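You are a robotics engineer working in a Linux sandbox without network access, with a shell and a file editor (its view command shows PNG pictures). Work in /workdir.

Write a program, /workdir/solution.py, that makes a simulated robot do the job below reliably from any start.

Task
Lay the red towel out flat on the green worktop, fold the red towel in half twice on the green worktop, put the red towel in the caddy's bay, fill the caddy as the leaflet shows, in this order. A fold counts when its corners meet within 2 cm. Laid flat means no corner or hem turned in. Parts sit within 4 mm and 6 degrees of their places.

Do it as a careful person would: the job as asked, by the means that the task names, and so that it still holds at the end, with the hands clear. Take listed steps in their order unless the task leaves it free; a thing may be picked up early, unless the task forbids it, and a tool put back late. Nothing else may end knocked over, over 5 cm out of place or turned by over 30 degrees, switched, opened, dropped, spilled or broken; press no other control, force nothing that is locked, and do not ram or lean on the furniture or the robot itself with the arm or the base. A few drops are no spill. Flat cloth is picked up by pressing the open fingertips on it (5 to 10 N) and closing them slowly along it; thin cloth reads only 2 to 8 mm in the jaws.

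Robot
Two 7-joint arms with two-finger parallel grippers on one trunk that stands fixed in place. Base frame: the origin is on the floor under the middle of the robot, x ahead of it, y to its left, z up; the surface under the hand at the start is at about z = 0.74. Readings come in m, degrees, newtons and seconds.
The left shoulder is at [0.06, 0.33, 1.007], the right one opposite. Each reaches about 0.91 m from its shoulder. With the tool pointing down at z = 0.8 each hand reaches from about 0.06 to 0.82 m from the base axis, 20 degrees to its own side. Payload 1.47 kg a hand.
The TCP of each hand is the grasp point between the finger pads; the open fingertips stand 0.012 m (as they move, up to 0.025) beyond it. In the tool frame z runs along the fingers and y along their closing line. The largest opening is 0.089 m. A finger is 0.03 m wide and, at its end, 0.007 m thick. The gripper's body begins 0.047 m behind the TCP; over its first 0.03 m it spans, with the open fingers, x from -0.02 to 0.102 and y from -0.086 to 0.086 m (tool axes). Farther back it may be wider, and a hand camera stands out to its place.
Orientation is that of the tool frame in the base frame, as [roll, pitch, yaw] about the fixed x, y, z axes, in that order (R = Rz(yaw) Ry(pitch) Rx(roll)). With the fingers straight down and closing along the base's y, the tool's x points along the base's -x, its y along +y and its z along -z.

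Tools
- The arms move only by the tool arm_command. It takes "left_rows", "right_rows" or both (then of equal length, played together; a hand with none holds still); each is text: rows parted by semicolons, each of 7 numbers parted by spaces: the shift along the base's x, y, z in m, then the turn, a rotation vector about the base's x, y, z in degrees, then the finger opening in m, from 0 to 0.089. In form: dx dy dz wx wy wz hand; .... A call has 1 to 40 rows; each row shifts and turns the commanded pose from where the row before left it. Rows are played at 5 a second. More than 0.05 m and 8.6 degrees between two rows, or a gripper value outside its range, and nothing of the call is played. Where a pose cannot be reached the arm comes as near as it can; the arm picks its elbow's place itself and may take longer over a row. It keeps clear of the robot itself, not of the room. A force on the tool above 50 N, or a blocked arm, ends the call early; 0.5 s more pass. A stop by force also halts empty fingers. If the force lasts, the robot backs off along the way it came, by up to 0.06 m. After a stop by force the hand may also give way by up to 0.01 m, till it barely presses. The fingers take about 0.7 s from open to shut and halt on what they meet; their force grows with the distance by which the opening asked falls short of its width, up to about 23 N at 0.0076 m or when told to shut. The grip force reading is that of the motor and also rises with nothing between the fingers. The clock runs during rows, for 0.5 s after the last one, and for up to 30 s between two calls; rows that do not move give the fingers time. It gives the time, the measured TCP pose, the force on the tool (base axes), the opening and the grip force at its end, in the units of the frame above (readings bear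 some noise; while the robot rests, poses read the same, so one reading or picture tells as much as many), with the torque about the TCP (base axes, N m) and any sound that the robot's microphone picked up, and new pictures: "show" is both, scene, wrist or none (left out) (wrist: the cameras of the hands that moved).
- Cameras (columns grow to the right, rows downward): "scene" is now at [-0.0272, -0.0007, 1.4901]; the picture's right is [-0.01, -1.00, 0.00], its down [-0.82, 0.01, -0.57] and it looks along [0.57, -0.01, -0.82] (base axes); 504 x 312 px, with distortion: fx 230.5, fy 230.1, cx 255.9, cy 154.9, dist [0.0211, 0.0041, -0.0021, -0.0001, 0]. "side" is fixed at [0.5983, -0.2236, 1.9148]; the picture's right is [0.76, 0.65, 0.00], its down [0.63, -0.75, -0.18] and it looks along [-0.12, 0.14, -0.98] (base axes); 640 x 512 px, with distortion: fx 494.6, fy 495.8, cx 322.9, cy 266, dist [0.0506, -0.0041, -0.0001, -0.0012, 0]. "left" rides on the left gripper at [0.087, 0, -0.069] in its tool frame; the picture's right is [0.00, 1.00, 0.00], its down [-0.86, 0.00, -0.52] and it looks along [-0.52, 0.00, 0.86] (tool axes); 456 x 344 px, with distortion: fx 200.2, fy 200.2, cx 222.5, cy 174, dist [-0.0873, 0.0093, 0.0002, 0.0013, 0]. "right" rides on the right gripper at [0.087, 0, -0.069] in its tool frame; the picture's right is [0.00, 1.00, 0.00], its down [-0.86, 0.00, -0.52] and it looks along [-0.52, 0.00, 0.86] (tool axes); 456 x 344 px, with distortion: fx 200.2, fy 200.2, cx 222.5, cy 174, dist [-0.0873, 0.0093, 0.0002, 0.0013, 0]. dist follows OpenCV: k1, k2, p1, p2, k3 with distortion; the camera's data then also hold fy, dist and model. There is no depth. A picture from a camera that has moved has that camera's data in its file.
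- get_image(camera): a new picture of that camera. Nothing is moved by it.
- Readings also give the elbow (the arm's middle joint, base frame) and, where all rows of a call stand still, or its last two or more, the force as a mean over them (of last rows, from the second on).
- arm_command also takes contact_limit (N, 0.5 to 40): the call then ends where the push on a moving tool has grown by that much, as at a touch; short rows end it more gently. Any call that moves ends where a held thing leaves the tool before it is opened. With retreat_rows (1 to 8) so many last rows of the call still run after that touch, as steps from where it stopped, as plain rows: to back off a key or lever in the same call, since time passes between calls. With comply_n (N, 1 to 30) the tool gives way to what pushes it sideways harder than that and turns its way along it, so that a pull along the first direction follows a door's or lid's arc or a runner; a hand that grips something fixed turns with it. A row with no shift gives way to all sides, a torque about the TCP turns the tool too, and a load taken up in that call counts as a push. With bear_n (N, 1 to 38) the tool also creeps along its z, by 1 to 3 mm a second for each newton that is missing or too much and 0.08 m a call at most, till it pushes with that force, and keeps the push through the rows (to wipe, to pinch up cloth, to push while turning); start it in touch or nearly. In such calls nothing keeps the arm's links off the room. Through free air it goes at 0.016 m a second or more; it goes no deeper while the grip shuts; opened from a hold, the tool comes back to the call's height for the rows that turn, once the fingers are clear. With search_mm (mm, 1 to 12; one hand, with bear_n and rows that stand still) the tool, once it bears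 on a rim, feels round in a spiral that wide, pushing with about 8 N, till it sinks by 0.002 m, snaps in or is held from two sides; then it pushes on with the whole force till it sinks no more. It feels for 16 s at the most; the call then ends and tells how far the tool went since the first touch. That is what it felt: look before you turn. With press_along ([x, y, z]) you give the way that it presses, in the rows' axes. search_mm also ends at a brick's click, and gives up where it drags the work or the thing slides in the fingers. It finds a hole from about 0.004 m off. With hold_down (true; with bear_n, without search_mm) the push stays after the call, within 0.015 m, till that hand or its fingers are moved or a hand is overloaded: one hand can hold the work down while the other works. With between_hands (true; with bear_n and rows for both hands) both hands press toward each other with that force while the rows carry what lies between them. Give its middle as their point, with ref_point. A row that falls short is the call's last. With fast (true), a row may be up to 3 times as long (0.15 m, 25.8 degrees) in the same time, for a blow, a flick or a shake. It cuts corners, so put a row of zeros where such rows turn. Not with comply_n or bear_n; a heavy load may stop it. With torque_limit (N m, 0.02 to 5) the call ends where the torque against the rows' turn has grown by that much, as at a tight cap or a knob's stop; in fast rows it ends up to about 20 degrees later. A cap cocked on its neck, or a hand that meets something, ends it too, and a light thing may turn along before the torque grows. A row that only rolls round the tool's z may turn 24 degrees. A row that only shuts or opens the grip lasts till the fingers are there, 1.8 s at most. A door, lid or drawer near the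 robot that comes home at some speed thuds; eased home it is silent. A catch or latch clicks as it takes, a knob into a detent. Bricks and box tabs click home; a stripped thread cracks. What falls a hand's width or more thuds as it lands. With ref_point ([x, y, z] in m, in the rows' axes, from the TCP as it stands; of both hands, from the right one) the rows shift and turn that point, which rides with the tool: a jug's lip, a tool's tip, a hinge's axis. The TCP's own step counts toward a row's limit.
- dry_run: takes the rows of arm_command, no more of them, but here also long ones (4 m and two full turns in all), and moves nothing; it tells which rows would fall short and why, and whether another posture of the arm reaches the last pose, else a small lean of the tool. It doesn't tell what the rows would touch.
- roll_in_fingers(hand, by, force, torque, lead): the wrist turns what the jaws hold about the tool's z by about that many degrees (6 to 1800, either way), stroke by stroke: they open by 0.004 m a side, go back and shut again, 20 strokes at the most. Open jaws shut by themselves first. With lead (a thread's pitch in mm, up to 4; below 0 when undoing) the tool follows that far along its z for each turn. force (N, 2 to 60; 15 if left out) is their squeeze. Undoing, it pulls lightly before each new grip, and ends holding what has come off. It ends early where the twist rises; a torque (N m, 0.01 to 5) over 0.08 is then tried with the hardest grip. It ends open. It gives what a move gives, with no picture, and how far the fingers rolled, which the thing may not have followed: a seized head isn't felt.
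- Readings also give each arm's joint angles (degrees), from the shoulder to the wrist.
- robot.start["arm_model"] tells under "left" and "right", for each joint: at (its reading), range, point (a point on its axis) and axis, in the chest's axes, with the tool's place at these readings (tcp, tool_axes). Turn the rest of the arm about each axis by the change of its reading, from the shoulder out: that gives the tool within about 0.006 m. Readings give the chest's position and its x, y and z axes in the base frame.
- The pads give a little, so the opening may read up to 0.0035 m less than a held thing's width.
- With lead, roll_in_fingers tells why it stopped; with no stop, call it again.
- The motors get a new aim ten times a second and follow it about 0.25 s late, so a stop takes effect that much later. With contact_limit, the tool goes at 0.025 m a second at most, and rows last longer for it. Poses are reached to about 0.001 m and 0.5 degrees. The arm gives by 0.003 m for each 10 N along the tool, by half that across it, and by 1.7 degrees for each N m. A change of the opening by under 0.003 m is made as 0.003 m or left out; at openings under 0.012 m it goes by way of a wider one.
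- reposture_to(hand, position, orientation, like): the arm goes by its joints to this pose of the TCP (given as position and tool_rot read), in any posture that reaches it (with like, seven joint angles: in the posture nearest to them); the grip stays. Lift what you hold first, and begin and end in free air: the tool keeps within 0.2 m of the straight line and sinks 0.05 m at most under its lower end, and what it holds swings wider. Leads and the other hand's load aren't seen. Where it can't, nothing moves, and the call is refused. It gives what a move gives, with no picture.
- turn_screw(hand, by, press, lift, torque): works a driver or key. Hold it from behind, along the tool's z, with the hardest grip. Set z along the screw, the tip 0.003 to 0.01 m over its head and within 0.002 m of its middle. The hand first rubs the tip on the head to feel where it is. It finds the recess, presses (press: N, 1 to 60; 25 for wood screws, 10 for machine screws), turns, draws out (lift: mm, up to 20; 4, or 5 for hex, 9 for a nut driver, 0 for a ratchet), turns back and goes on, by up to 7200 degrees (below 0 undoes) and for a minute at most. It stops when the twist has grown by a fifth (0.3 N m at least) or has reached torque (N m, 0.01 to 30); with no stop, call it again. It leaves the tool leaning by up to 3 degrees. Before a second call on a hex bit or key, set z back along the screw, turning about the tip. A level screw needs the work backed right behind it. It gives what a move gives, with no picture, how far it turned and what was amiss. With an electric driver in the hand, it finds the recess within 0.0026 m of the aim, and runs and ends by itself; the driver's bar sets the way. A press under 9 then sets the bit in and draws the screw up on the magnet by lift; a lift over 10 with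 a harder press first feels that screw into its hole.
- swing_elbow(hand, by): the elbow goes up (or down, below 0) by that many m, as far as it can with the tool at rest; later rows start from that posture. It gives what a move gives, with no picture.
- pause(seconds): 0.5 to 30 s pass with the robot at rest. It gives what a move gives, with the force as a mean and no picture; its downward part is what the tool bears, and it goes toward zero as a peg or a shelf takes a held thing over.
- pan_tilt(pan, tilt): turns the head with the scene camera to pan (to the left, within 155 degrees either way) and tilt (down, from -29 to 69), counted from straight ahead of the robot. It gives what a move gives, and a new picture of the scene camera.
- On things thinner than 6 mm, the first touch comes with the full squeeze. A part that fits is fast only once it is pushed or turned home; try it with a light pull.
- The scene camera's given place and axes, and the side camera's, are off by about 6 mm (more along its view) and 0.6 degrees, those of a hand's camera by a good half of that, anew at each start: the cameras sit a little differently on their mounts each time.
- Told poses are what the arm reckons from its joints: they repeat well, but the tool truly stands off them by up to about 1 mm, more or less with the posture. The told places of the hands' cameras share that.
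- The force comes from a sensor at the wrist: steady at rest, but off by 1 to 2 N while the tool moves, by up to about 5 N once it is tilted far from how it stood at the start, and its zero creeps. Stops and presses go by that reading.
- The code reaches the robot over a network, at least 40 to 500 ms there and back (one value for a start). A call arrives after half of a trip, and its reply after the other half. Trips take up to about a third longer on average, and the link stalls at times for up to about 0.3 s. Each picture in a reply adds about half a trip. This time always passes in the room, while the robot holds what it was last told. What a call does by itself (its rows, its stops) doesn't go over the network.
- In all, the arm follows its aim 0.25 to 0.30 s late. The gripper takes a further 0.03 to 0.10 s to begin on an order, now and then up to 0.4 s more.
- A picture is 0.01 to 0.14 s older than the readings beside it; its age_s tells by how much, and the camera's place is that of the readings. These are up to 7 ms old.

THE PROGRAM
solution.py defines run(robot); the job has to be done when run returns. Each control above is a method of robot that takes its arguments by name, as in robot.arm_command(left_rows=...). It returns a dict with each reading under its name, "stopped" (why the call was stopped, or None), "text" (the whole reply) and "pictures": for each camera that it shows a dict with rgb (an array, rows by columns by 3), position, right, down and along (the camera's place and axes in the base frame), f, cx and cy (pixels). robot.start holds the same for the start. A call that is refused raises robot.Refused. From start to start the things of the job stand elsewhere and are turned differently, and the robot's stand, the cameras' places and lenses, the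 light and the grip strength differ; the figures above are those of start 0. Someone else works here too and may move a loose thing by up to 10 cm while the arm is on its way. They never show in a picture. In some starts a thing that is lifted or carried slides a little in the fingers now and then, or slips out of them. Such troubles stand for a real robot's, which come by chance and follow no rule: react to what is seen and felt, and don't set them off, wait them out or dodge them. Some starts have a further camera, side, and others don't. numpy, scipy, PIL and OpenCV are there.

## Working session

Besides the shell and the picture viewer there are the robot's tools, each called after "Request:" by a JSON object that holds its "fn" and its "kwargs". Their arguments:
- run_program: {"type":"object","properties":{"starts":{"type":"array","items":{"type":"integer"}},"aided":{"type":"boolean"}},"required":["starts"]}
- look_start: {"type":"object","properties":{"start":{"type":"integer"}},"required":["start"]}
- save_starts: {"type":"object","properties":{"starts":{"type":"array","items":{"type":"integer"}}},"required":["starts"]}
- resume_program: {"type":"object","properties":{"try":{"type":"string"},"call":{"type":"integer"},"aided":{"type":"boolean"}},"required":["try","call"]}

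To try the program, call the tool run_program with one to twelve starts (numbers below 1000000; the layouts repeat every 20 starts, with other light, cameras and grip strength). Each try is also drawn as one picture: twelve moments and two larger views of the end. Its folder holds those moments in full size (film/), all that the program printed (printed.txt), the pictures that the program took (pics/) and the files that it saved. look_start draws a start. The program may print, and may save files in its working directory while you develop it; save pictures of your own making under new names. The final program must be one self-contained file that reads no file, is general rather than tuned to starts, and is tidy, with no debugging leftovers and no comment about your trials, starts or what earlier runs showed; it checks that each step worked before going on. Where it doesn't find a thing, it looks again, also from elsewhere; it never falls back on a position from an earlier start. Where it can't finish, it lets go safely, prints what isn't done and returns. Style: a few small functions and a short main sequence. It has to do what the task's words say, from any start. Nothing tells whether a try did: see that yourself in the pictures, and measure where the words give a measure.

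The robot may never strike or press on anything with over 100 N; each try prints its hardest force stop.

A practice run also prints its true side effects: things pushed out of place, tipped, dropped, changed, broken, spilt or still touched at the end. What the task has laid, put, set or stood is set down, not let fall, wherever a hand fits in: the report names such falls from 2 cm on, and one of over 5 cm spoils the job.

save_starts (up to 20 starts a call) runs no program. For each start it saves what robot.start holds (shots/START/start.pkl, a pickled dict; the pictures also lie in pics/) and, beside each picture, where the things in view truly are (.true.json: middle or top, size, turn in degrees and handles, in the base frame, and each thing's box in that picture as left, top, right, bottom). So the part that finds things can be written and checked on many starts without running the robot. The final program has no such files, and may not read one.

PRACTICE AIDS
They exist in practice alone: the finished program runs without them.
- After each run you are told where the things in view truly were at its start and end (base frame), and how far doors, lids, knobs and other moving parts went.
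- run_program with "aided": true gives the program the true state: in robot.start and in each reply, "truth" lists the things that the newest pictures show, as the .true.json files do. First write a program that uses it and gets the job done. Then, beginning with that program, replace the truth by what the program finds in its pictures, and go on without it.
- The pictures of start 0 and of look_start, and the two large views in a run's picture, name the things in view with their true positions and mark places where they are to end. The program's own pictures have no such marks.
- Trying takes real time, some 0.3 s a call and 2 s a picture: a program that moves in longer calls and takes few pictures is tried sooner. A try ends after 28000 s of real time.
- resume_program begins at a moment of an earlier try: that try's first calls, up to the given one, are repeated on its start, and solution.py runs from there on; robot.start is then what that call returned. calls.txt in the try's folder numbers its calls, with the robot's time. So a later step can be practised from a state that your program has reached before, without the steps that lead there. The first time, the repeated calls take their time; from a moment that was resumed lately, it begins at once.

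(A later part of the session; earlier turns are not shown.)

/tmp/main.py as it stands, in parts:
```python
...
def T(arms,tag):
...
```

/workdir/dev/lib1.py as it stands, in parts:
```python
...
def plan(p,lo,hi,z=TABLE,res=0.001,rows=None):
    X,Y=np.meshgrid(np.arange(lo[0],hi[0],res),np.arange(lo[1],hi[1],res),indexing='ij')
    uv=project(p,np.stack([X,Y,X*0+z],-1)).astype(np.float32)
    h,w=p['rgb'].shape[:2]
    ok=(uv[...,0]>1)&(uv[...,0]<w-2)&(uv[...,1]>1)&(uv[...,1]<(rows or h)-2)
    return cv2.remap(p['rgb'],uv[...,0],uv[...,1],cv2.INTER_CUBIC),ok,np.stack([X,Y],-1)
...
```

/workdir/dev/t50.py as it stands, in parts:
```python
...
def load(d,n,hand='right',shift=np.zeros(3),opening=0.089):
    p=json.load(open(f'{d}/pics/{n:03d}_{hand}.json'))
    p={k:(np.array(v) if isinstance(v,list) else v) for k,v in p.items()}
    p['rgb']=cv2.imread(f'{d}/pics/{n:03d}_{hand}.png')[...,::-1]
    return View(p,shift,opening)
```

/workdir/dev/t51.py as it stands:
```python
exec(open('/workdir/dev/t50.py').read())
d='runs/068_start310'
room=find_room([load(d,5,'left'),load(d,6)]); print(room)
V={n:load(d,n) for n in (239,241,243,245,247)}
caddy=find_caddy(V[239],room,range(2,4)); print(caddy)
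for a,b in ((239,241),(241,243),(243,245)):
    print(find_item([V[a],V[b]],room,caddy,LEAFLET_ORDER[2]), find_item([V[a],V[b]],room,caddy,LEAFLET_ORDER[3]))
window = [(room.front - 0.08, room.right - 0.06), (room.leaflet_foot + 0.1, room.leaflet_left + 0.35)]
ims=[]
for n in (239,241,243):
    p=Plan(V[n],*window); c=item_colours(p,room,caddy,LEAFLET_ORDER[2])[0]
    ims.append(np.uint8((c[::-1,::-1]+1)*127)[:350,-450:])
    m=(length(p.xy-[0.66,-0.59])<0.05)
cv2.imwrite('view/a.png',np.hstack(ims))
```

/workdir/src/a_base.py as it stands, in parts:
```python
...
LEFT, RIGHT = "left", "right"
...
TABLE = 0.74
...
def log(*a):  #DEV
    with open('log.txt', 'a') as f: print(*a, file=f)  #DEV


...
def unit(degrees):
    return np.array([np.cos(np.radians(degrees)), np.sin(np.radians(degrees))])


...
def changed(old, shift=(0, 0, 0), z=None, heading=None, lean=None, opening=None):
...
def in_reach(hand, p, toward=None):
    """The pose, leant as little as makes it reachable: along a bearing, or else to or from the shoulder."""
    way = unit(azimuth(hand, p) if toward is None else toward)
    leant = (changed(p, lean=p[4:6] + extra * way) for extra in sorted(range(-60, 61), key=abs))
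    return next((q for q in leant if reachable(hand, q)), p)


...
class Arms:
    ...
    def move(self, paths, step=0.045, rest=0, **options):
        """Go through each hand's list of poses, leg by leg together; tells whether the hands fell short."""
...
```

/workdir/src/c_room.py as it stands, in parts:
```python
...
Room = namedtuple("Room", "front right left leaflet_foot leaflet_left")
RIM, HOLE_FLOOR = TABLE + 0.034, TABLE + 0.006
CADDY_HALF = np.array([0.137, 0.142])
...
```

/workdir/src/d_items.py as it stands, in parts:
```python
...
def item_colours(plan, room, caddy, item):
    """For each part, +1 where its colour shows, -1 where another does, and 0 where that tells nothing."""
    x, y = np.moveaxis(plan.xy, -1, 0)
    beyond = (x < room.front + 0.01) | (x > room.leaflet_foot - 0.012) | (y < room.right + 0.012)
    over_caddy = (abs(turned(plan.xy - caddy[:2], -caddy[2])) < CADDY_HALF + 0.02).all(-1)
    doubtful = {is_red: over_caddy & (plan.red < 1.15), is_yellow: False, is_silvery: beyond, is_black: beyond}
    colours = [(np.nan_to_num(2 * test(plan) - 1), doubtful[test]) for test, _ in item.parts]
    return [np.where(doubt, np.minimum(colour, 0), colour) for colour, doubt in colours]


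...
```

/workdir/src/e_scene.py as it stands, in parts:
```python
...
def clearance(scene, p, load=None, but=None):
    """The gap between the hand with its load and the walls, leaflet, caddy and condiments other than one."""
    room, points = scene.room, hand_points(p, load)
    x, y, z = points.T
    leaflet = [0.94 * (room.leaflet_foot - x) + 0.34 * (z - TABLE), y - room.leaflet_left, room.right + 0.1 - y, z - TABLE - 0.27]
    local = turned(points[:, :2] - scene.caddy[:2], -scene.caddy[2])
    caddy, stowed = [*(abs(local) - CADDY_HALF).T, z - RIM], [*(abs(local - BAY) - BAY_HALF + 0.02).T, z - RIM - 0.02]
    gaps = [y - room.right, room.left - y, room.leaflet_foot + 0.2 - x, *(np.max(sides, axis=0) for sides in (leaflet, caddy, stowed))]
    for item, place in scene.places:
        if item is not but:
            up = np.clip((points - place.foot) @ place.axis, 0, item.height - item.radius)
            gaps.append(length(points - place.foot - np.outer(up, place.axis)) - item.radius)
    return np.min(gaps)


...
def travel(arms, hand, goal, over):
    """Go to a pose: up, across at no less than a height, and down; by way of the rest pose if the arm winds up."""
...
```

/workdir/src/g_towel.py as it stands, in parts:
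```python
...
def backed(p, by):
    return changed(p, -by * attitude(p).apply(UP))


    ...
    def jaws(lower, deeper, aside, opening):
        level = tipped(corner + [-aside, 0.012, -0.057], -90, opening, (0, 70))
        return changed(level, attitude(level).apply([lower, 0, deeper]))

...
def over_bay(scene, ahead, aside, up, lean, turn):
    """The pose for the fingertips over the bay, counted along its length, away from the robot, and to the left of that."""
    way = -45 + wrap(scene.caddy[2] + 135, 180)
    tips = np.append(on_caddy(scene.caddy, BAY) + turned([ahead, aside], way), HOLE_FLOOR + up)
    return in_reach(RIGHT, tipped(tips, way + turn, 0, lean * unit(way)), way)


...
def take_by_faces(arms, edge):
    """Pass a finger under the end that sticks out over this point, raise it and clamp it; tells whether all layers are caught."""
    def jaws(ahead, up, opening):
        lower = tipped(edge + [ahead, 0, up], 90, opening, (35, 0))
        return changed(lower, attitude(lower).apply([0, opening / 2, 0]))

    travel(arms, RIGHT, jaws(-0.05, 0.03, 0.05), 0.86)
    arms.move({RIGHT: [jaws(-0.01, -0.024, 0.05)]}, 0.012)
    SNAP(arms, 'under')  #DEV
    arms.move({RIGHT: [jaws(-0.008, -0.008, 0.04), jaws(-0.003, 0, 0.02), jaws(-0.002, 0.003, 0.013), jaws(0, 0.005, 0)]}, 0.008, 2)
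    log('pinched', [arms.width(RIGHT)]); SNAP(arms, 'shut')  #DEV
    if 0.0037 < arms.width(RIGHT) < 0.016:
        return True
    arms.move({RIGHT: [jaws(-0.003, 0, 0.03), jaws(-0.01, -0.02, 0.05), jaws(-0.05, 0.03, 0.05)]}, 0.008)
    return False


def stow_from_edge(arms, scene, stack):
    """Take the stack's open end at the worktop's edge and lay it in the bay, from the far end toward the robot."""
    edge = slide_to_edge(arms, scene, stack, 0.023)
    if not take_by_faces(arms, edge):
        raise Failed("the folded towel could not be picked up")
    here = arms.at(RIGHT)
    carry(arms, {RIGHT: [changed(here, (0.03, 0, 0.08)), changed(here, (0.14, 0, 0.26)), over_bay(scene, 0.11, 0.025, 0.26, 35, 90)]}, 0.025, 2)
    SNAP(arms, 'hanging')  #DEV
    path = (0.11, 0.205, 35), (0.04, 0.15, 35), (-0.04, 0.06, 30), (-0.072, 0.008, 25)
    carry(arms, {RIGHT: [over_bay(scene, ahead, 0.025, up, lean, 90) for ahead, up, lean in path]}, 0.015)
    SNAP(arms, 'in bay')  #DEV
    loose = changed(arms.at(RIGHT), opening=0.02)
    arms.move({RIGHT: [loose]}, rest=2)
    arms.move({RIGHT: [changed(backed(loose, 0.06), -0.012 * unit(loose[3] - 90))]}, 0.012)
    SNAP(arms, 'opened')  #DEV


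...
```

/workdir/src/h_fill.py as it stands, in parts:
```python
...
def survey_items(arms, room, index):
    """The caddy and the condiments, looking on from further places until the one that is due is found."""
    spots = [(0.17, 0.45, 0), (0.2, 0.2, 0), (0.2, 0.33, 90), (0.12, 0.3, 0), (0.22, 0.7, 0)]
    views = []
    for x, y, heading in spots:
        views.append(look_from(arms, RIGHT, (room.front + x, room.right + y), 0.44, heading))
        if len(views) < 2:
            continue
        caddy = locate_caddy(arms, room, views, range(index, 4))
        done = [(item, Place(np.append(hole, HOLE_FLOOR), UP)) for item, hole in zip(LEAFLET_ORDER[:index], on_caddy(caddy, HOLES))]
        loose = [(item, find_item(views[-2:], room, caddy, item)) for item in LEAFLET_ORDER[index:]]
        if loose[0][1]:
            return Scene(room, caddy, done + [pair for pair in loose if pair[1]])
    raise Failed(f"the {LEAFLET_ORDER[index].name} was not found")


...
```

View /workdir/view/a.png

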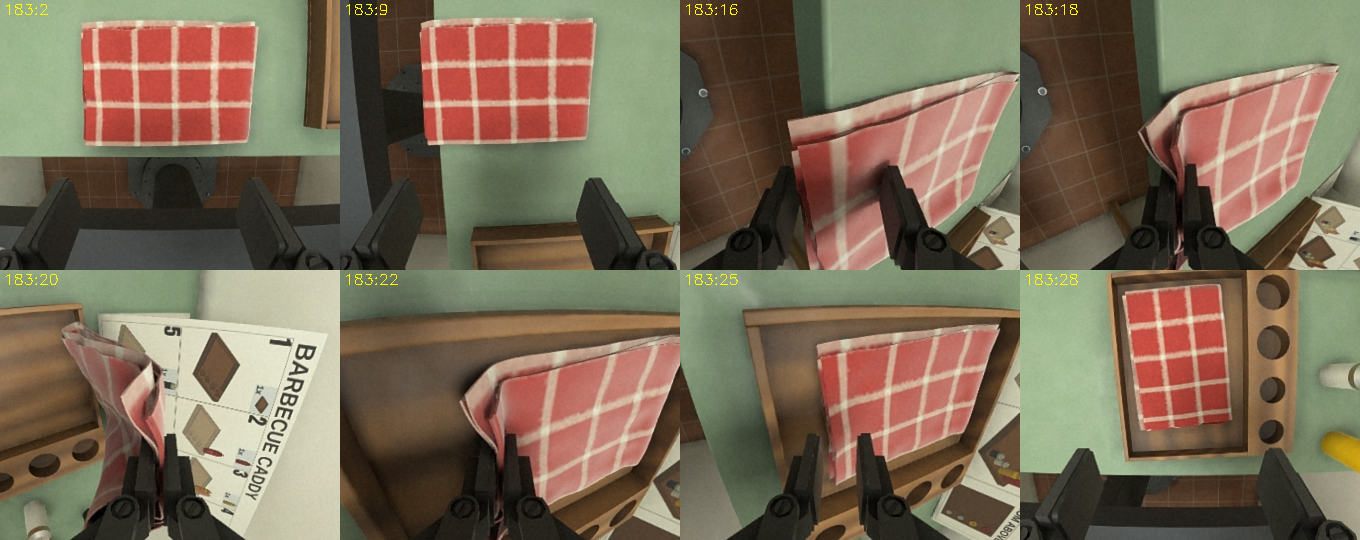

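```bash
cd /workdir && python3 - <<'E'
import re,glob,json,numpy as np
out=[]
for d in sorted(glob.glob('runs/06[456]_*')):
    t=open(d+'/log.txt').read(); s=int(d.split('start')[1])%20
    m=re.search(r'leaflet_foot=np.float64\((.*?)\), leaflet_left=np.float64\((.*?)\)',t)
    for cam in ('scene','side','right','left'):
        try: T={x['name']:x for x in json.load(open(f'shots/{s}/pics/000_{cam}.true.json'))['things']}
        except: continue
        if 'leaflet' in T:
            c=T['leaflet']['centre']; out.append((round((float(m[1])-c[0]+0.0965)*1000),round((float(m[2])-c[1]-0.21)*1000))); break
print(out)
E
python3 - <<'E'
def edit(p,pairs):
    s=open(p).read()
    for a,b in pairs:
        assert s.count(a)==1,(a,s.count(a))
        s=s.replace(a,b)
    open(p,'w').write(s)
edit('/workdir/src/g_towel.py',[
('''    travel(arms, RIGHT, jaws(-0.05, 0.03, 0.05), 0.86)
    arms.move({RIGHT: [jaws(-0.01, -0.024, 0.05)]}, 0.012)
''','''    arms.move({RIGHT: [jaws(-0.045, 0.07, 0.05), jaws(-0.05, 0.03, 0.05)]}, 0.03)
    arms.move({RIGHT: [jaws(-0.01, -0.024, 0.05)]}, 0.012)
'''),
('over_bay(scene, 0.11, 0.025, 0.26, 35, 90)','over_bay(scene, 0.105, 0.017, 0.26, 35, 90)'),
('path = (0.11, 0.205, 35), (0.04, 0.15, 35), (-0.04, 0.06, 30), (-0.072, 0.008, 25)','path = (0.105, 0.205, 35), (0.035, 0.15, 35), (-0.045, 0.06, 30), (-0.082, 0.009, 25)'),
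('over_bay(scene, ahead, 0.025, up, lean, 90)','over_bay(scene, ahead, 0.017, up, lean, 90)'),
('''    arms.move({RIGHT: [changed(backed(loose, 0.06), -0.012 * unit(loose[3] - 90))]}, 0.012)''','''    arms.move({RIGHT: [changed(backed(loose, 0.045), -0.009 * unit(loose[3] - 90)), in_reach(RIGHT, changed(loose, z=0.88))]}, 0.012)'''),
])
edit('/workdir/src/c_room.py',[('RIM, HOLE_FLOOR =','LEAFLET_WIDTH = 0.45\nRIM, HOLE_FLOOR =')])
edit('/workdir/src/d_items.py',[
('''    beyond = (x < room.front + 0.01) | (x > room.leaflet_foot - 0.012) | (y < room.right + 0.012)
''','''    past_foot = x - room.leaflet_foot + 0.012
    y_at_leaflet = y + (plan.eye[1] - y) * past_foot / np.maximum(x - plan.eye[0] + 0.36 * (plan.eye[2] - TABLE), 0.01)
    beyond = (x < room.front + 0.01) | (y < room.right + 0.012) | (past_foot > 0) & (y_at_leaflet > room.leaflet_left - LEAFLET_WIDTH)
'''),
('(room.leaflet_foot + 0.1, room.leaflet_left + 0.35)','(room.leaflet_foot + 0.18, room.leaflet_left + 0.35)')])
edit('/workdir/src/e_scene.py',[('room.right + 0.1 - y','room.leaflet_left - LEAFLET_WIDTH - y')])
edit('/workdir/src/h_fill.py',[('(0.2, 0.33, 90), (0.12, 0.3, 0)','(0.32, 0.22, 0), (0.2, 0.33, 90), (0.12, 0.3, 0)')])
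E
python3 dev/t51.py | cut -c1-250; grep -l "^fill" runs/*/log.txt | cut -c1-8 | uniq -c
```

```text
[(4, 12), (0, -17), (-1, 8), (5, -6), (3, -6), (9, -11), (1, 4), (3, 10), (-1, -4), (-6, 1), (-4, 0), (8, -5), (-1, 4), (-3, -6), (7, -6), (1, -3), (-7, -4), (3, -6)]
Room(front=np.float64(0.3280000000000002), right=np.float64(-0.7979999999999998), left=np.float64(0.5940000000000014), leaflet_foot=np.float64(0.6800000000000005), leaflet_left=np.float64(-0.11399999999999921))
caddy match 0.64205086
[  0.504  -0.329 265.883]
item salt pot [([0.642, -0.58], [[2370.0, 3578.0], [1378.0, 2861.0]]), ([0.642, -0.58], [[2372.0, 3576.0], [1375.0, 2860.0]]), ([0.656, -0.597, -57.803], [[336.0, 2245.0], [1328.0, 5438.0]])]
item pepper pot [([0.664, -0.668], [[2325.0, 3772.0], [2792.0, 3747.0]]), ([0.664, -0.668], [[2327.0, 3771.0], [2789.0, 3746.0]]), ([0.676, -0.688, 303.066], [[82.0, 2640.0], [1258.0, 5428.0]])]
Place(foot=array([ 0.642, -0.58 ,  0.74 ]), axis=array([0., 0., 1.])) Place(foot=array([ 0.664, -0.668,  0.74 ]), axis=array([0., 0., 1.]))
item salt pot [([0.642, -0.575], [[2153.0, 3342.0], [375.0, 1653.0]]), ([0.642, -0.575], [[2146.0, 3340.0], [381.0, 1659.0]]), ([0.635, -0.573, 164.814], [[-1610.0, 1611.0], [1834.0, 5656.0]])]
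item pepper pot [([0.663, -0.664], [[1249.0, 1720.0], [1071.0, 1707.0]]), ([0.639, -0.574], [[2180.0, 3337.0], [-1622.0, 1622.0]]), ([0.64, -0.574], [[2182.0, 3339.0], [-1624.0, 1624.0]])]
Place(foot=array([ 0.642, -0.575,  0.74 ]), axis=array([0., 0., 1.])) Place(foot=array([ 0.663, -0.664,  0.74 ]), axis=array([0., 0., 1.]))
item salt pot [([0.641, -0.575], [[1582.0, 2752.0], [993.0, 2327.0]]), ([0.641, -0.576], [[1559.0, 2750.0], [1016.0, 2330.0]]), ([0.641, -0.575], [[1619.0, 2775.0], [955.0, 2321.0]])]
item pepper pot [([0.688, -0.668, -12.593], [[0.0, 0.0], [1569.0, 2374.0]]), ([0.63, -0.57], [[1736.0, 3254.0], [-2151.0, 2151.0]]), ([0.63, -0.57], [[1724.0, 3274.0], [-2141.0, 2141.0]])]
Place(foot=array([ 0.641, -0.575,  0.74 ]), axis=array([0., 0., 1.])) Place(foot=array([ 0.648, -0.659,  0.759]), axis=array([ 0.976, -0.218,  0.   ]))
     12 runs/020
      9 runs/050
     12 runs/054
```

```bash
cd /workdir; ls; ls src dev | head -150; wc -l src/*.py; cat dev/mk.sh
```

```text
__pycache__
dev
pics
runs
shots
solution.py
src
start0
view
dev:
crop.py
e1.py
e10.py
e11.py
e12.py
e13.py
e14.py
e15.py
e16.py
e2.py
e3.py
e4.py
e5.py
e6.py
e7.py
e8.py
e9.py
final_a.py
g_towel_022.py
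g_towel_025.py
g_towel_029.py
g_towel_031.py
g_towel_045.py
g_towel_049.py
g_towel_050.py
g_towel_052.py
g_towel_053.py
g_towel_054.py
g_towel_055.py
g_towel_056.py
g_towel_063_withredo.py
g_towel_065.py
g_towel_066.py
g_towel_068.py
geo.py
go4.sh
go5.sh
hv.py
lay.py
lg.sh
lib0.py
lib1.py
lk.py
load.py
m2.py
m3.py
m4.py
m5.py
m6.py
m7.py
m8.py
m9.py
mk.sh
mkr.sh
mm.py
mont.py
mp.py
ms.py
pm.py
pv.py
r1.py
r2.py
r3.py
r4.py
r4h.py
r4m.py
r5.py
r5h.py
r5m.py
see4.sh
sh.sh
sh19.pkl
t1.py
t10.py
t11.py
t12.py
t13.py
t14.py
t15.py
t16.py
t17.py
t18.py
t19.py
t2.py
t20.py
t21.py
t22.py
t23.py
t24.py
t25.py
t26.py
t27.py
t28.py
t29.py
t3.py
t30.py
t31.py
t32.py
t33.py
t34.py
t35.py
t36.py
t37.py
t38.py
t39.py
t4.py
t40.py
t41.py
t42.py
t43.py
t5.py
t50.py
t51.py
t52.py
t53.py
t6.py
t7.py
t8.py
t9.py
v1.py
v2.py
v3.py
v4.py
v5.py
x1.py
x10.py
x11.py
x12.py
x2.py
x3.py
x4.py
x5.py
x6.py
x7.py
x8.py
x9.py
zc.py
zf.py
zf_rim.py
zh.py
zj.py
zoom.py
zs.py
zz.py

src:
a_base.py
b_view.py
c_room.py
  194 src/a_base.py
  120 src/b_view.py
   86 src/c_room.py
  134 src/d_items.py
  124 src/e_scene.py
  161 src/f_cloth.py
  491 src/g_towel.py
  194 src/h_fill.py
   21 src/z_main.py
 1525 total
# mk.sh main.py : dev build;  mk.sh : final build
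cd /workdir
if [ -n "$1" ]; then cat src/[a-y]_*.py $1 > solution.py; else cat src/[a-z]_*.py | grep -v '#DEV' > solution.py; fi
python3 -m py_compile solution.py && wc -l solution.py
```

```bash
cd /workdir; cat src/g_towel.py
```

```text
# ---------------------------------------------------------------- pinching cloth

TOUCH = TABLE + 0.029
SIDE = {LEFT: 1, RIGHT: -1}
RIDGE = 0.043


def work_corner(scene):
    """The near right corner of the place where the towel is worked on."""
    return np.array([max(scene.room.front + 0.03, 0.27), free_from(scene) + 0.035])


def stand_aside(arms, scene):
    """Take the right hand, low down, out from under the left arm and out of its view."""
    travel(arms, RIGHT, pose((max(scene.room.front + 0.1, 0.35), free_from(scene) - 0.12), 0.87, 0, OPEN), 0.87)


def slide_fingers(arms, hands, openings, force, one_sided):
    """Go through openings with the fingertips pressed on the cloth; one-sided, the right finger stays where it is."""
    rows = {}
    for hand in hands:
        sway, drift = attitude(arms.at(hand)).apply([[0.0006, 0, 0], [0, -0.5 * one_sided, 0]])
        rows[hand] = [[*(drift * change + sway * (-1) ** n), 0, 0, 0, opening]
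                      for n, (opening, change) in enumerate(zip(openings, np.diff([openings[0]] + openings)))]
    arms.play(rows, bear_n=force)


def pinch(arms, grips, force=7, one_sided=False):
    """Set the open fingertips on the cloth and close them along it."""
    arms.move({hand: [changed(grip, (0, 0, 0.025)), grip] for hand, grip in grips.items()})
    wide = next(iter(grips.values()))[6]
    slide_fingers(arms, grips, [wide, *np.arange(wide, 0.0125, -0.007), 0, 0], force, one_sided)


def smooth_out(arms, hands, wide, force=3.5, one_sided=False):
    """Open the fingers on the cloth so that they wipe the pinched ridge flat, and lift them off."""
    slide_fingers(arms, hands, [0, 0, 0, 0.013, *np.linspace(0.02, wide, int(wide / 0.009) + 1)], force, one_sided)
    SNAP(arms, 'opened')  #DEV
    arms.move({hand: [changed(arms.at(hand), (0, 0, 0.06))] for hand in hands}, step=0.03)


def stroke(arms, scene, points, headings):
    """The poses that take the left hand's shut fingertips through these points and turn them so, with the hand best placed."""
    def cost(poses):
        if not all(wrist_allows(LEFT, p) and reachable(LEFT, p) for p in poses):
            return np.inf
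        tight = max(0.03 - min(clearance(scene, p) for p in poses), 0)
        return 50 * tight + abs(poses[0][3] - arms.at(LEFT)[3]) / 300 + max(abs(p[3] - azimuth(LEFT, p)) for p in poses) / 200

    choices = [[over_tips(in_reach(LEFT, pose(xy, TOUCH + 0.005, heading + turn, 0))) for xy, heading in zip(points, headings)]
               for turn in range(-360, 361, 90)]
    return min(choices, key=cost)


def drag(arms, poses, hand=LEFT):
    """Press the fingertips on the cloth at the first pose and draw it along through the others."""
    travel(arms, hand, changed(poses[0], z=0.81), 0.85)
    arms.move({hand: poses[:1]}, 0.02)
    arms.move({hand: poses[:1] * 3 + poses}, 0.018, bear_n=5)
    arms.move({hand: [changed(arms.at(hand), (0, 0, 0.06))]}, 0.03)


def has_cloth(arms, hand):
    return arms.opening[hand] == 0 and arms.width(hand) > 0.0013


def over_tips(p):
    """The pose moved so that its shut fingertips come where its TCP was."""
    return changed(p, -0.02 * attitude(p).apply(UP)[:2])


def holding(hand, xy, z, heading, lean=0):
    """The pose whose shut fingertips are over this place, leant so far to the left of the heading."""
    return over_tips(in_reach(hand, pose(xy, z, heading, 0, lean * unit(heading + 90)), heading if z < TOUCH + 0.01 else None))


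def carry(arms, paths, step=0.035, rest=0):
    if arms.move(paths, step, rest) or not all(has_cloth(arms, hand) for hand in paths):
        raise Failed("the towel slipped")


def look_at_towel(arms, scene, hand, spot, height, heading=0):
    """The towel's outline, from over this spot or else from higher up over the whole free worktop."""
    for xy, up in ((spot, height), (work_corner(scene) + [0.15, 0.25], 0.55), (work_corner(scene) + [0.15, -0.1], 0.55)):
        try:
            return Cloth(look_from(arms, hand, xy, up, heading), scene)
        except Failed as failure:
            missing = failure
    raise missing


def survey_towel(arms, scene):
    """The towel's outline; if the first view cuts it off, from higher up and over that side."""
    spot = work_corner(scene) + [0.18, 0.27]
    cloth = look_at_towel(arms, scene, LEFT, spot, 0.5)
    if cloth.visible.all():
        return cloth
    return look_at_towel(arms, scene, LEFT, spot + 0.07 * unit(bearing(cloth.edge[~cloth.visible].mean(0) - spot)), 0.56)


def let_everything_go(arms, scene):
    """Lower whatever the hands still hold onto the free worktop, open them and take them away."""
    aloft = [hand for hand in SIDE if has_cloth(arms, hand) and arms.at(hand)[2] > TOUCH + 0.03]
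    if aloft:
        middle = np.mean([arms.at(hand)[:2] for hand in aloft], axis=0)
        corner = work_corner(scene)
        shift = np.array([corner[0] + 0.15, max(middle[1], corner[1] + 0.06)]) - middle
        over = {hand: changed(arms.at(hand), shift, z=max(arms.at(hand)[2], 0.95)) for hand in aloft}
        arms.move({hand: [changed(arms.at(hand), z=p[2]), holding(hand, p, p[2], p[3])] for hand, p in over.items()}, 0.03)
        arms.move({hand: [holding(hand, p, TOUCH + 0.005, p[3])] for hand, p in over.items()}, 0.02, contact_limit=4)
    arms.move({hand: [changed(arms.at(hand), opening=0.07)] for hand in SIDE}, rest=2)
    for hand in sorted(SIDE, key=lambda hand: -arms.at(hand)[2]):
        park(arms, hand)


# ---------------------------------------------------------------- laying the towel flat

def flaw(tip):
    """How unlike a flat corner of the towel a tip of the outline is."""
    return abs(tip.angle - 92) / 50 + 100 * tip.bent + 30 * tip.blunt + 2 * max(tip.askew - 0.38, 0)


def tug(arms, scene, cloth, goal, inward):
    """Draw the towel to a goal by the tip that points most that way; the worktop's friction rolls its folds out."""
    rim = [Tip(xy, bearing(cloth.middle - xy), 180, 0.02, 0.01, 1) for xy in cloth.edge[cloth.visible][::30]]
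    for tip in sorted(cloth.tips() + rim, key=lambda tip: flaw(tip) + abs(wrap(bearing(cloth.middle - tip.xy) - inward)) / 30):
        start = tip.xy + 0.03 * unit(tip.inward)
        turn = np.clip(wrap(inward + wrap(bearing(tip.xy - goal) - inward) / 3 - tip.inward), -80, 80)
        poses = stroke(arms, scene, [start, goal], [tip.inward, tip.inward + turn])
        if start[0] > scene.room.front + 0.015 and length(poses[0][4:6]) < 35 and clearance(scene, poses[0]) > 0.005:
            log('draw', round(flaw(tip), 2), tip)  #DEV
            return drag(arms, poses)
    raise Failed("the towel lies out of reach")


def pull_end(arms, scene, cloth, end, goal):
    """Draw the open towel to a goal by the middle of its right (0) or left (1) end; gives its new outline."""
    heading = cloth.lengthwise()
    start = cloth.sides(heading)[0][end].mean(0) + (0.03, -0.03)[end] * unit(heading)
    drag(arms, stroke(arms, scene, [start, goal], [heading, 90]))
    return survey_towel(arms, scene)


def bring_in(arms, scene, cloth):
    """Draw the open towel to where it lies along the worktop and both hands reach it; gives its new outline."""
    goal = work_corner(scene) + [TOWEL_WIDTH / 2 + 0.035, 0.03]
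    for _ in range(3):
        if abs(cloth.lengthwise() - 90) > 25 or cloth.middle[1] < goal[1] + 0.25:
            cloth = pull_end(arms, scene, cloth, 1, np.array([goal[0], min(goal[1] + 0.54, scene.room.left - 0.1)]))
        cloth = pull_end(arms, scene, cloth, 0, goal)
        if abs(cloth.lengthwise() - 90) < 8 and cloth.edge[:, 0].min() > scene.room.front + 0.012:
            break
    return cloth


def scrape(arms, scene, cloth, place):
    """Draw the towel round till a place on its hem hangs over the worktop's front edge, which opens it, and back."""
    radius, start = max(length(place - cloth.middle) - 0.11, 0.05), bearing(place - cloth.middle) % 360
    hub = np.array([scene.room.front + 0.025 + radius, free_from(scene) + 0.27])
    turns = np.linspace(start, 180, 6)
    points = [middle + radius * unit(turn) for middle, turn in zip(np.linspace(cloth.middle, hub, 6), turns)]
    log('scrape', place, start)  #DEV
    drag(arms, stroke(arms, scene, points + [points[-1] + [0.16, 0]], [*turns, 180]))


def square_up(arms, scene, cloth):
    """Pull a little at the flat towel's corners till it has just the slight skew that folding takes out; gives its new outline."""
    for end in (1, -1, 1, -1):
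        skew = cloth.skew() - 0.004
        log('skew', round(skew * 1000 + 4, 1))  #DEV
        if abs(skew) < 0.0045:
            break
        outward = end * turned([TOWEL_LENGTH, np.copysign(TOWEL_WIDTH, skew)], cloth.lengthwise())
        start = cloth.middle + 0.43 * outward
        drag(arms, stroke(arms, scene, [start, start + (abs(skew) + 0.005) * outward / length(outward)], [bearing(outward)] * 2))
        cloth = survey_towel(arms, scene)
    return cloth


def lay_flat(arms, scene):
    """Tug the towel toward each corner of the free worktop in turn, and open its hems, till it lies flat; gives its outline."""
    room = scene.room
    near, far = max(room.front + 0.07, 0.27), min(room.front + 0.4, 0.71)
    right = free_from(scene) + 0.04
    left = min(room.left - 0.1, right + 0.62)
    goals = [((near, right), 55), ((far, left), -125), ((far, right + 0.02), 125), ((near, left), -55)]
    stand_aside(arms, scene)
    cloth, allowed = survey_towel(arms, scene), 0.0075
    for goal, inward in goals * 4:
        if cloth.is_open():
            cloth = bring_in(arms, scene, cloth)
            log('laid')  #DEV
        if not cloth.is_open():
            tug(arms, scene, cloth, np.array(goal), inward)
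        elif (place := cloth.turned_in(allowed)) is None:
            return square_up(arms, scene, cloth)
        else:
            scrape(arms, scene, cloth, place)
            allowed = min(allowed + 0.0015, 0.0105)
        cloth = survey_towel(arms, scene)
    raise Failed("the towel did not come to lie flat")


# ---------------------------------------------------------------- folding

def fingertips(p):
    return p[:3] + 0.025 * attitude(p).apply(UP)


def tipped(point, heading, opening=0, lean=(0, 0)):
    """The pose whose fingertips are at this point."""
    p = pose(point, point[2], heading, opening, lean)
    return changed(p, p[:3] - fingertips(p))


def backed(p, by):
    return changed(p, -by * attitude(p).apply(UP))


def on_line(middle, z, heading, span):
    """The poses of both hands on the ends of a line, cameras facing apart."""
    ends = {hand: middle + side * unit(heading) * span / 2 for hand, side in SIDE.items()}
    return {hand: holding(hand, end, z, turnable(hand, end, heading + 90 - SIDE[hand] * 90)) for hand, end in ends.items()}


def pinch_ridge(arms, cloth, grips):
    """Pinch the cloth with both hands at these poses, set right by a close look."""
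    for hand, z in ((LEFT, 0.92), (RIGHT, 0.83)):
        travel(arms, hand, changed(grips[hand], z=z), 0.86)
    arms.move({hand: [changed(grip, z=0.83)] for hand, grip in grips.items()})
    grips = {hand: changed(grip, cloth.drift(arms.look(hand), grip[:2]), opening=RIDGE) for hand, grip in grips.items()}
    if np.isnan(list(grips.values())).any():
        raise Failed("the towel has been moved")
    log('aim', [np.round(g[:2]*1000,1).tolist() for g in grips.values()])  #DEV
    for aside, thickest in ((0, 0.0052), (0.003, 0.0052), (-0.003, 0.014)):
        pinch(arms, {hand: changed(grip, aside * unit(grip[3] + 90)) for hand, grip in grips.items()})
        log('pinched', [arms.width(h) for h in grips]); [arms.look(h) for h in grips]  #DEV
        grips = {hand: grip for hand, grip in grips.items() if not 0.0013 < arms.width(hand) < thickest}
        if not grips:
            return
        smooth_out(arms, grips, RIDGE)
    raise Failed("the fold line could not be pinched")


def fold_lengthwise(arms, scene, flat):
    """Lift the towel by its long middle line, so that the halves hang together, and draw them out as a strip."""
    ends = flat.halving_line(90, 0.016)
    span, heading = length(ends[1] - ends[0]), bearing(ends[1] - ends[0])
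    pinch_ridge(arms, flat, on_line(ends.mean(0), TOUCH + 0.002, heading, span))
    hang_at, half = work_corner(scene) + [0.235, TOWEL_LENGTH / 2], TOWEL_WIDTH / 2
    path = (0, half + 0.006), (0.005, half - 0.023), (0.1, half - 0.055), (half + 0.045, 0.021), (half + 0.08, 0.003)
    legs = [on_line(ends.mean(0), 0.83, heading, span)] + [on_line(hang_at - [back, 0], TOUCH + up, 90, span) for back, up in path]
    carry(arms, {hand: [leg[hand] for leg in legs[:2]] for hand in SIDE}, 0.03, 3)
    carry(arms, {hand: [leg[hand] for leg in legs[2:]] for hand in SIDE}, 0.025)
    arms.move({LEFT: [changed(legs[-1][LEFT], (-0.016, 0), opening=0.031)]}, 0.006, 1)
    arms.move({LEFT: [changed(arms.at(LEFT), (-0.01, 0), z=0.92)]}, 0.025)
    SNAP(arms, 'doubled')  #DEV


def hand_over(arms):
    """Let the left hand take the fold beside the right one and raise the strip's end; gives the point that the right one held."""
    corner = np.append(fingertips(arms.at(RIGHT))[:2] + [0.04, 0], TABLE + 0.075)
    carry(arms, {RIGHT: [tipped(corner, -90)]}, 0.02)
    astride = tipped(corner + [0, 0.036, -0.035], 90, 0.07, (0, -45))
    travel(arms, LEFT, backed(astride, 0.09), 0.9)
    arms.move({LEFT: [astride]}, 0.02)
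    carry(arms, {LEFT: [changed(astride, opening=0.03), changed(astride, opening=0)]}, rest=2)
    arms.move({RIGHT: [tipped(corner, -90, 0.025)]}, rest=1)
    arms.move({RIGHT: [tipped(corner + [0, -0.05, 0.03], -90, 0.025)]}, 0.025)
    rise = np.array([0.03, 0, 0.137])
    carry(arms, {LEFT: [changed(astride, rise, opening=0)]}, 0.025)
    return corner + rise


def take_end(arms, corner):
    """Gather both layers of the hanging end in the right hand, stroke them toward their corners and take them over."""
    def jaws(lower, deeper, aside, opening):
        level = tipped(corner + [-aside, 0.012, -0.057], -90, opening, (0, 70))
        return changed(level, attitude(level).apply([lower, 0, deeper]))

    arms.move({RIGHT: [jaws(0.008, -0.09, 0.016, OPEN)]}, rest=2)
    arms.move({RIGHT: [jaws(0.008, 0.022, 0.016, OPEN)]}, 0.02)
    log('take1'); arms.look(RIGHT)  #DEV
    arms.move({RIGHT: [jaws(0.008, 0.022, 0.008, 0.055), jaws(0.008, 0.022, 0, 0.03), jaws(0.008, 0.022, 0, 0.013)]}, rest=2)
    arms.move({RIGHT: [jaws(0.025, 0.003, 0, 0.013)]}, 0.012)
    arms.move({RIGHT: [jaws(0.025, 0.003, 0, 0.013), jaws(0.025, 0.003, 0, 0)]}, 0.012, 2)
    log('pinched', [arms.width(h) for h in SIDE])  #DEV
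    if not 0.0013 < arms.width(RIGHT) < 0.006:
        raise Failed("the strip's end was not caught")
    loose = changed(arms.at(LEFT), opening=0.03)
    arms.move({LEFT: [loose]}, rest=1)
    arms.move({LEFT: [backed(loose, 0.09)]}, 0.025)
    arms.look(RIGHT)  #DEV


def draw_strip(arms, scene):
    """Draw the strip straight, up to the caddy; gives the far corner of its free end and its bearing."""
    park(arms, LEFT)
    x, y, _ = fingertips(arms.at(RIGHT))
    goal = on_caddy(scene.caddy, box(*CADDY_HALF))[:, 1].max() - 0.03
    carry(arms, {RIGHT: [tipped((x, y - 0.03, TABLE + 0.19), -90), tipped((x + 0.025, goal, TABLE + 0.17), 0)]}, 0.025)
    strip = look_at_towel(arms, scene, LEFT, (x + 0.02, goal + 0.29), 0.3)
    park(arms, LEFT)
    return strip.far_left(90)


def fold_over(arms, corner, heading, margins):
    """Turn the held end over onto the free one, again till the stripes show that they meet, and let go."""
    def at(across, along, z):
        return tipped(np.append(corner + turned([across, along], heading + 90), TABLE + z), heading - 90)

    hold, half = np.array([0.052, 0.06]), TOWEL_LENGTH / 2 - 0.005
    for attempt in range(3):
        across, reach = hold[0], half - hold[1]
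        back = [at(across, half - 0.75 * reach, 0.55 * reach), at(across, half - 0.2 * reach, 0.95 * reach), at(across, half + 0.04, 0.9 * reach)]
        arc = [at(across, half - ahead * reach, up * reach) for ahead, up in ((0, 1.1), (0.63, 0.8), (0.88, 0.45), (0.95, 0.2))]
        carry(arms, {RIGHT: (back if attempt else []) + arc + [at(*hold, 0.016)]}, 0.02, 1)
        beyond = overhang(arms.look(RIGHT), corner, heading + 90, margins)
        log('landing', hold * 1000, beyond * 1000)  #DEV
        if (abs(beyond + [0.006, 0.004]) < [0.014, 0.017]).all():
            break
        hold += (beyond + [0.006, 0.004]) * [1, 0.6]
    here, way = arms.at(RIGHT), unit(heading)
    arms.move({RIGHT: [changed(here, 0.008 * way, opening=0.02)]}, rest=2)
    arms.move({RIGHT: [changed(here, 0.045 * way, z=here[2] + up, opening=0.02) for up in (0, 0.03)]}, 0.012)
    SNAP(arms, 'released')  #DEV
    arms.move({RIGHT: [at(0.018, 0.05, 0.045), at(0.018, 0.05, 0.015), at(0.012, 0.012, 0.012)]}, 0.015)
    arms.play({RIGHT: [[0] * 7] * 4}, bear_n=3)
    arms.move({RIGHT: [at(0.012, 0.012, 0.08)]}, 0.025)


def fold_twice(arms, scene, flat):
    """Fold the flat towel along its length and then across it; gives the place of the stack."""
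    fold_lengthwise(arms, scene, flat)
    take_end(arms, hand_over(arms))
    corner, heading = draw_strip(arms, scene)
    log('corner', corner * 1000, heading, flat.margins() * 1000)  #DEV
    fold_over(arms, corner, heading, flat.margins())
    return corner + turned([0.075, 0.1], heading + 90)


# ---------------------------------------------------------------- stowing

def look_at_stack(arms, scene, spot):
    """The outline of the twice folded towel, which is only this small if its layers cover each other."""
    stack = look_at_towel(arms, scene, RIGHT, spot, 0.27)
    size = np.ptp(stack.frame(0)[1], axis=0)
    log('stack', size * 1000)  #DEV
    if (abs(size - [TOWEL_WIDTH / 2, TOWEL_LENGTH / 2]) > [0.018, 0.012]).any():
        raise Failed("the towel's corners do not meet")
    return stack


def over_bay(scene, ahead, aside, up, lean, turn):
    """The pose for the fingertips over the bay, counted along its length, away from the robot, and to the left of that."""
    way = -45 + wrap(scene.caddy[2] + 135, 180)
    tips = np.append(on_caddy(scene.caddy, BAY) + turned([ahead, aside], way), HOLE_FLOOR + up)
    return in_reach(RIGHT, tipped(tips, way + turn, 0, lean * unit(way)), way)


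def slide_to_edge(arms, scene, stack, overhang):
    """Turn and slide the stack till its open end sticks out over the worktop's front edge; gives the point on the edge for the grip."""
    heading = -90
    ends = stack.sides(heading)[0]
    reach = length(ends[1].mean(0) - ends[0].mean(0)) - 0.135
    for _ in range(4):
        heading, front = stack.frame(heading)[0], front_edge(stack.plan, scene.room)
        press = stack.sides(heading)[0][1].mean(0) - 0.135 * unit(heading)
        goal = np.array([front - overhang + reach, free_from(scene) + 0.13])
        log('T edge', round(front, 4), round(heading, 1), press * 1000, goal * 1000, round(reach * 1000)); SNAP(arms, 'edge')  #DEV
        if abs(press[0] - goal[0]) < 0.004 and abs(heading) < 5:
            return np.array([front, press[1] + 0.025, TABLE])
        drag(arms, [pose(press, TOUCH, heading + 90, 0.076), pose(goal, TOUCH, 90 - 0.03 * heading, 0.076)], RIGHT)
        stack, heading = look_at_towel(arms, scene, RIGHT, goal + [0.02, 0], 0.27, 90), 0
    raise Failed("the folded towel could not be slid to the worktop's edge")


def take_by_faces(arms, edge):
    """Pass a finger under the end that sticks out over this point, raise it and clamp it; tells whether all layers are caught."""
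    def jaws(ahead, up, opening):
        lower = tipped(edge + [ahead, 0, up], 90, opening, (35, 0))
        return changed(lower, attitude(lower).apply([0, opening / 2, 0]))

    arms.move({RIGHT: [jaws(-0.045, 0.07, 0.05), jaws(-0.05, 0.03, 0.05)]}, 0.03)
    arms.move({RIGHT: [jaws(-0.01, -0.024, 0.05)]}, 0.012)
    SNAP(arms, 'under')  #DEV
    arms.move({RIGHT: [jaws(-0.008, -0.008, 0.04), jaws(-0.003, 0, 0.02), jaws(-0.002, 0.003, 0.013), jaws(0, 0.005, 0)]}, 0.008, 2)
    log('pinched', [arms.width(RIGHT)]); SNAP(arms, 'shut')  #DEV
    if 0.0037 < arms.width(RIGHT) < 0.016:
        return True
    arms.move({RIGHT: [jaws(-0.003, 0, 0.03), jaws(-0.01, -0.02, 0.05), jaws(-0.05, 0.03, 0.05)]}, 0.008)
    return False


def stow_from_edge(arms, scene, stack):
    """Take the stack's open end at the worktop's edge and lay it in the bay, from the far end toward the robot."""
    edge = slide_to_edge(arms, scene, stack, 0.023)
    if not take_by_faces(arms, edge):
        raise Failed("the folded towel could not be picked up")
    here = arms.at(RIGHT)
    carry(arms, {RIGHT: [changed(here, (0.03, 0, 0.08)), changed(here, (0.14, 0, 0.26)), over_bay(scene, 0.105, 0.017, 0.26, 35, 90)]}, 0.025, 2)
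    SNAP(arms, 'hanging')  #DEV
    path = (0.105, 0.205, 35), (0.035, 0.15, 35), (-0.045, 0.06, 30), (-0.082, 0.009, 25)
    carry(arms, {RIGHT: [over_bay(scene, ahead, 0.017, up, lean, 90) for ahead, up, lean in path]}, 0.015)
    SNAP(arms, 'in bay')  #DEV
    loose = changed(arms.at(RIGHT), opening=0.02)
    arms.move({RIGHT: [loose]}, rest=2)
    arms.move({RIGHT: [changed(backed(loose, 0.045), -0.009 * unit(loose[3] - 90)), in_reach(RIGHT, changed(loose, z=0.88))]}, 0.012)
    SNAP(arms, 'opened')  #DEV


def raise_end(arms, corner, heading):
    """Raise the pinched end of the stack; if a layer stays behind, lower it again. Tells whether it is up."""
    low = arms.at(RIGHT)
    arms.move({RIGHT: [changed(low, (0, 0, 0.03))]}, 0.015)
    carry(arms, {RIGHT: [in_reach(RIGHT, changed(low, (0, 0, 0.1)), heading)]}, 0.02, 2)
    plan = Plan(arms.look(RIGHT), corner - 0.2, corner + 0.2, step=0.002)
    under = (abs(turned(plan.xy - corner, -heading - 90) - [0.055, 0.0]) < [0.045, 0.02]).all(-1)
    log('left behind', np.mean(plan.red[under] > 0.45).round(2))  #DEV
    SNAP(arms, 'raised')  #DEV
    if np.mean(plan.red[under] > 0.45) < 0.33:
        return True
    arms.move({RIGHT: [changed(low, (*0.04 * unit(heading), 0.003))]}, 0.015)
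    return False


def pinch_stack(arms, scene, stack):
    """Pinch up the stack's end against a finger that stands by its corners, so that these are clamped too, and raise it."""
    for inset in (0.005, 0.008, 0.003, 0.005):
        corner, heading = stack.far_left(stack.frame(90)[0])
        grip = pose(corner + turned([inset + 0.038, 0.024], heading + 90), TOUCH + 0.002, heading, 0.076)
        travel(arms, RIGHT, changed(grip, z=0.83), 0.86)
        if length(stack.drift(arms.look(RIGHT), grip[:2])) < 0.008:
            pinch(arms, {RIGHT: grip}, 18, one_sided=True)
            log('pinched', [arms.width(RIGHT)]); SNAP(arms, 'shut')  #DEV
            if 0.0048 < arms.width(RIGHT) < 0.018 and raise_end(arms, corner, heading):
                return
            smooth_out(arms, [RIGHT], 0.076, 4, one_sided=True)
        stack = look_at_stack(arms, scene, stack.middle)
    raise Failed("the folded towel could not be picked up")


def stow_by_pinch(arms, scene, stack):
    """Pinch up the stack's open end, lay it in the bay from the near end on, and wipe the ridge flat."""
    pinch_stack(arms, scene, stack)
    here = arms.at(RIGHT)
    carry(arms, {RIGHT: [in_reach(RIGHT, changed(here, z=1.0, lean=20 * unit(here[3])), here[3]), over_bay(scene, -0.09, -0.02, 0.26, 30, 0)]}, 0.03, 2)
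    SNAP(arms, 'hanging')  #DEV
    path = (-0.09, -0.02, 0.18, 30), (0, -0.025, 0.09, 25), (0.06, -0.06, 0.04, 20), (0.08, -0.058, 0.012, 8), (0.08, -0.048, 0.007, 8)
    carry(arms, {RIGHT: [over_bay(scene, *leg, 0) for leg in path]}, 0.015)
    SNAP(arms, 'in bay')  #DEV
    smooth_out(arms, [RIGHT], 0.068, 4, one_sided=True)


def towel_in_bay(arms, scene):
    """The points of the red patch that lies most in the bay, if there is one, and which of them are in the bay."""
    middle = on_caddy(scene.caddy, BAY)
    plan = Plan(look_from(arms, RIGHT, middle + [0.02, 0], 0.34), middle - 0.25, middle + 0.25, RIM - 0.015, 0.002)
    in_bay = (abs(turned(plan.xy - middle, -scene.caddy[2])) < BAY_HALF + 0.006).all(-1)
    patches = blobs(ndimage.binary_closing(ndimage.binary_opening(plan.red > 0.7), iterations=4), 500)
    patch = max((p for p in patches if (p & in_bay).sum() > 300), key=lambda p: (p & in_bay).sum(), default=in_bay & False)
    log('bay', patch.sum(), (patch & ~in_bay).sum())  #DEV
    return plan.xy[patch], in_bay[patch]


def stow(arms, scene, spot):
    """Put the folded towel that lies round a spot in the caddy's bay."""
    scene = scene._replace(caddy=locate_caddy(arms, scene.room))
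    room_at_edge = scene.room.front - STAND_FRONT > 0.04
    (stow_from_edge if room_at_edge else stow_by_pinch)(arms, scene, look_at_stack(arms, scene, spot))
    _, inside = towel_in_bay(arms, scene)
    log('stowed')  #DEV
    if inside.sum() < 3000 or (~inside).sum() > 100:
        raise Failed("the towel did not come to lie in the bay")


def put_towel_away(arms, scene):
    """Lay the towel flat and fold it twice, from the beginning again if a step does not work out, and stow it."""
    for _ in range(3):
        flat = lay_flat(arms, scene)
        try:
            spot = fold_twice(arms, scene, flat)
        except Failed as failure:
            print(f"Starting over with the towel, since {failure}.")
            log('FAILED', failure); SNAP(arms, 'failed')  #DEV
            let_everything_go(arms, scene)
        else:
            return stow(arms, scene, spot)
    raise Failed("the towel could not be folded")
```

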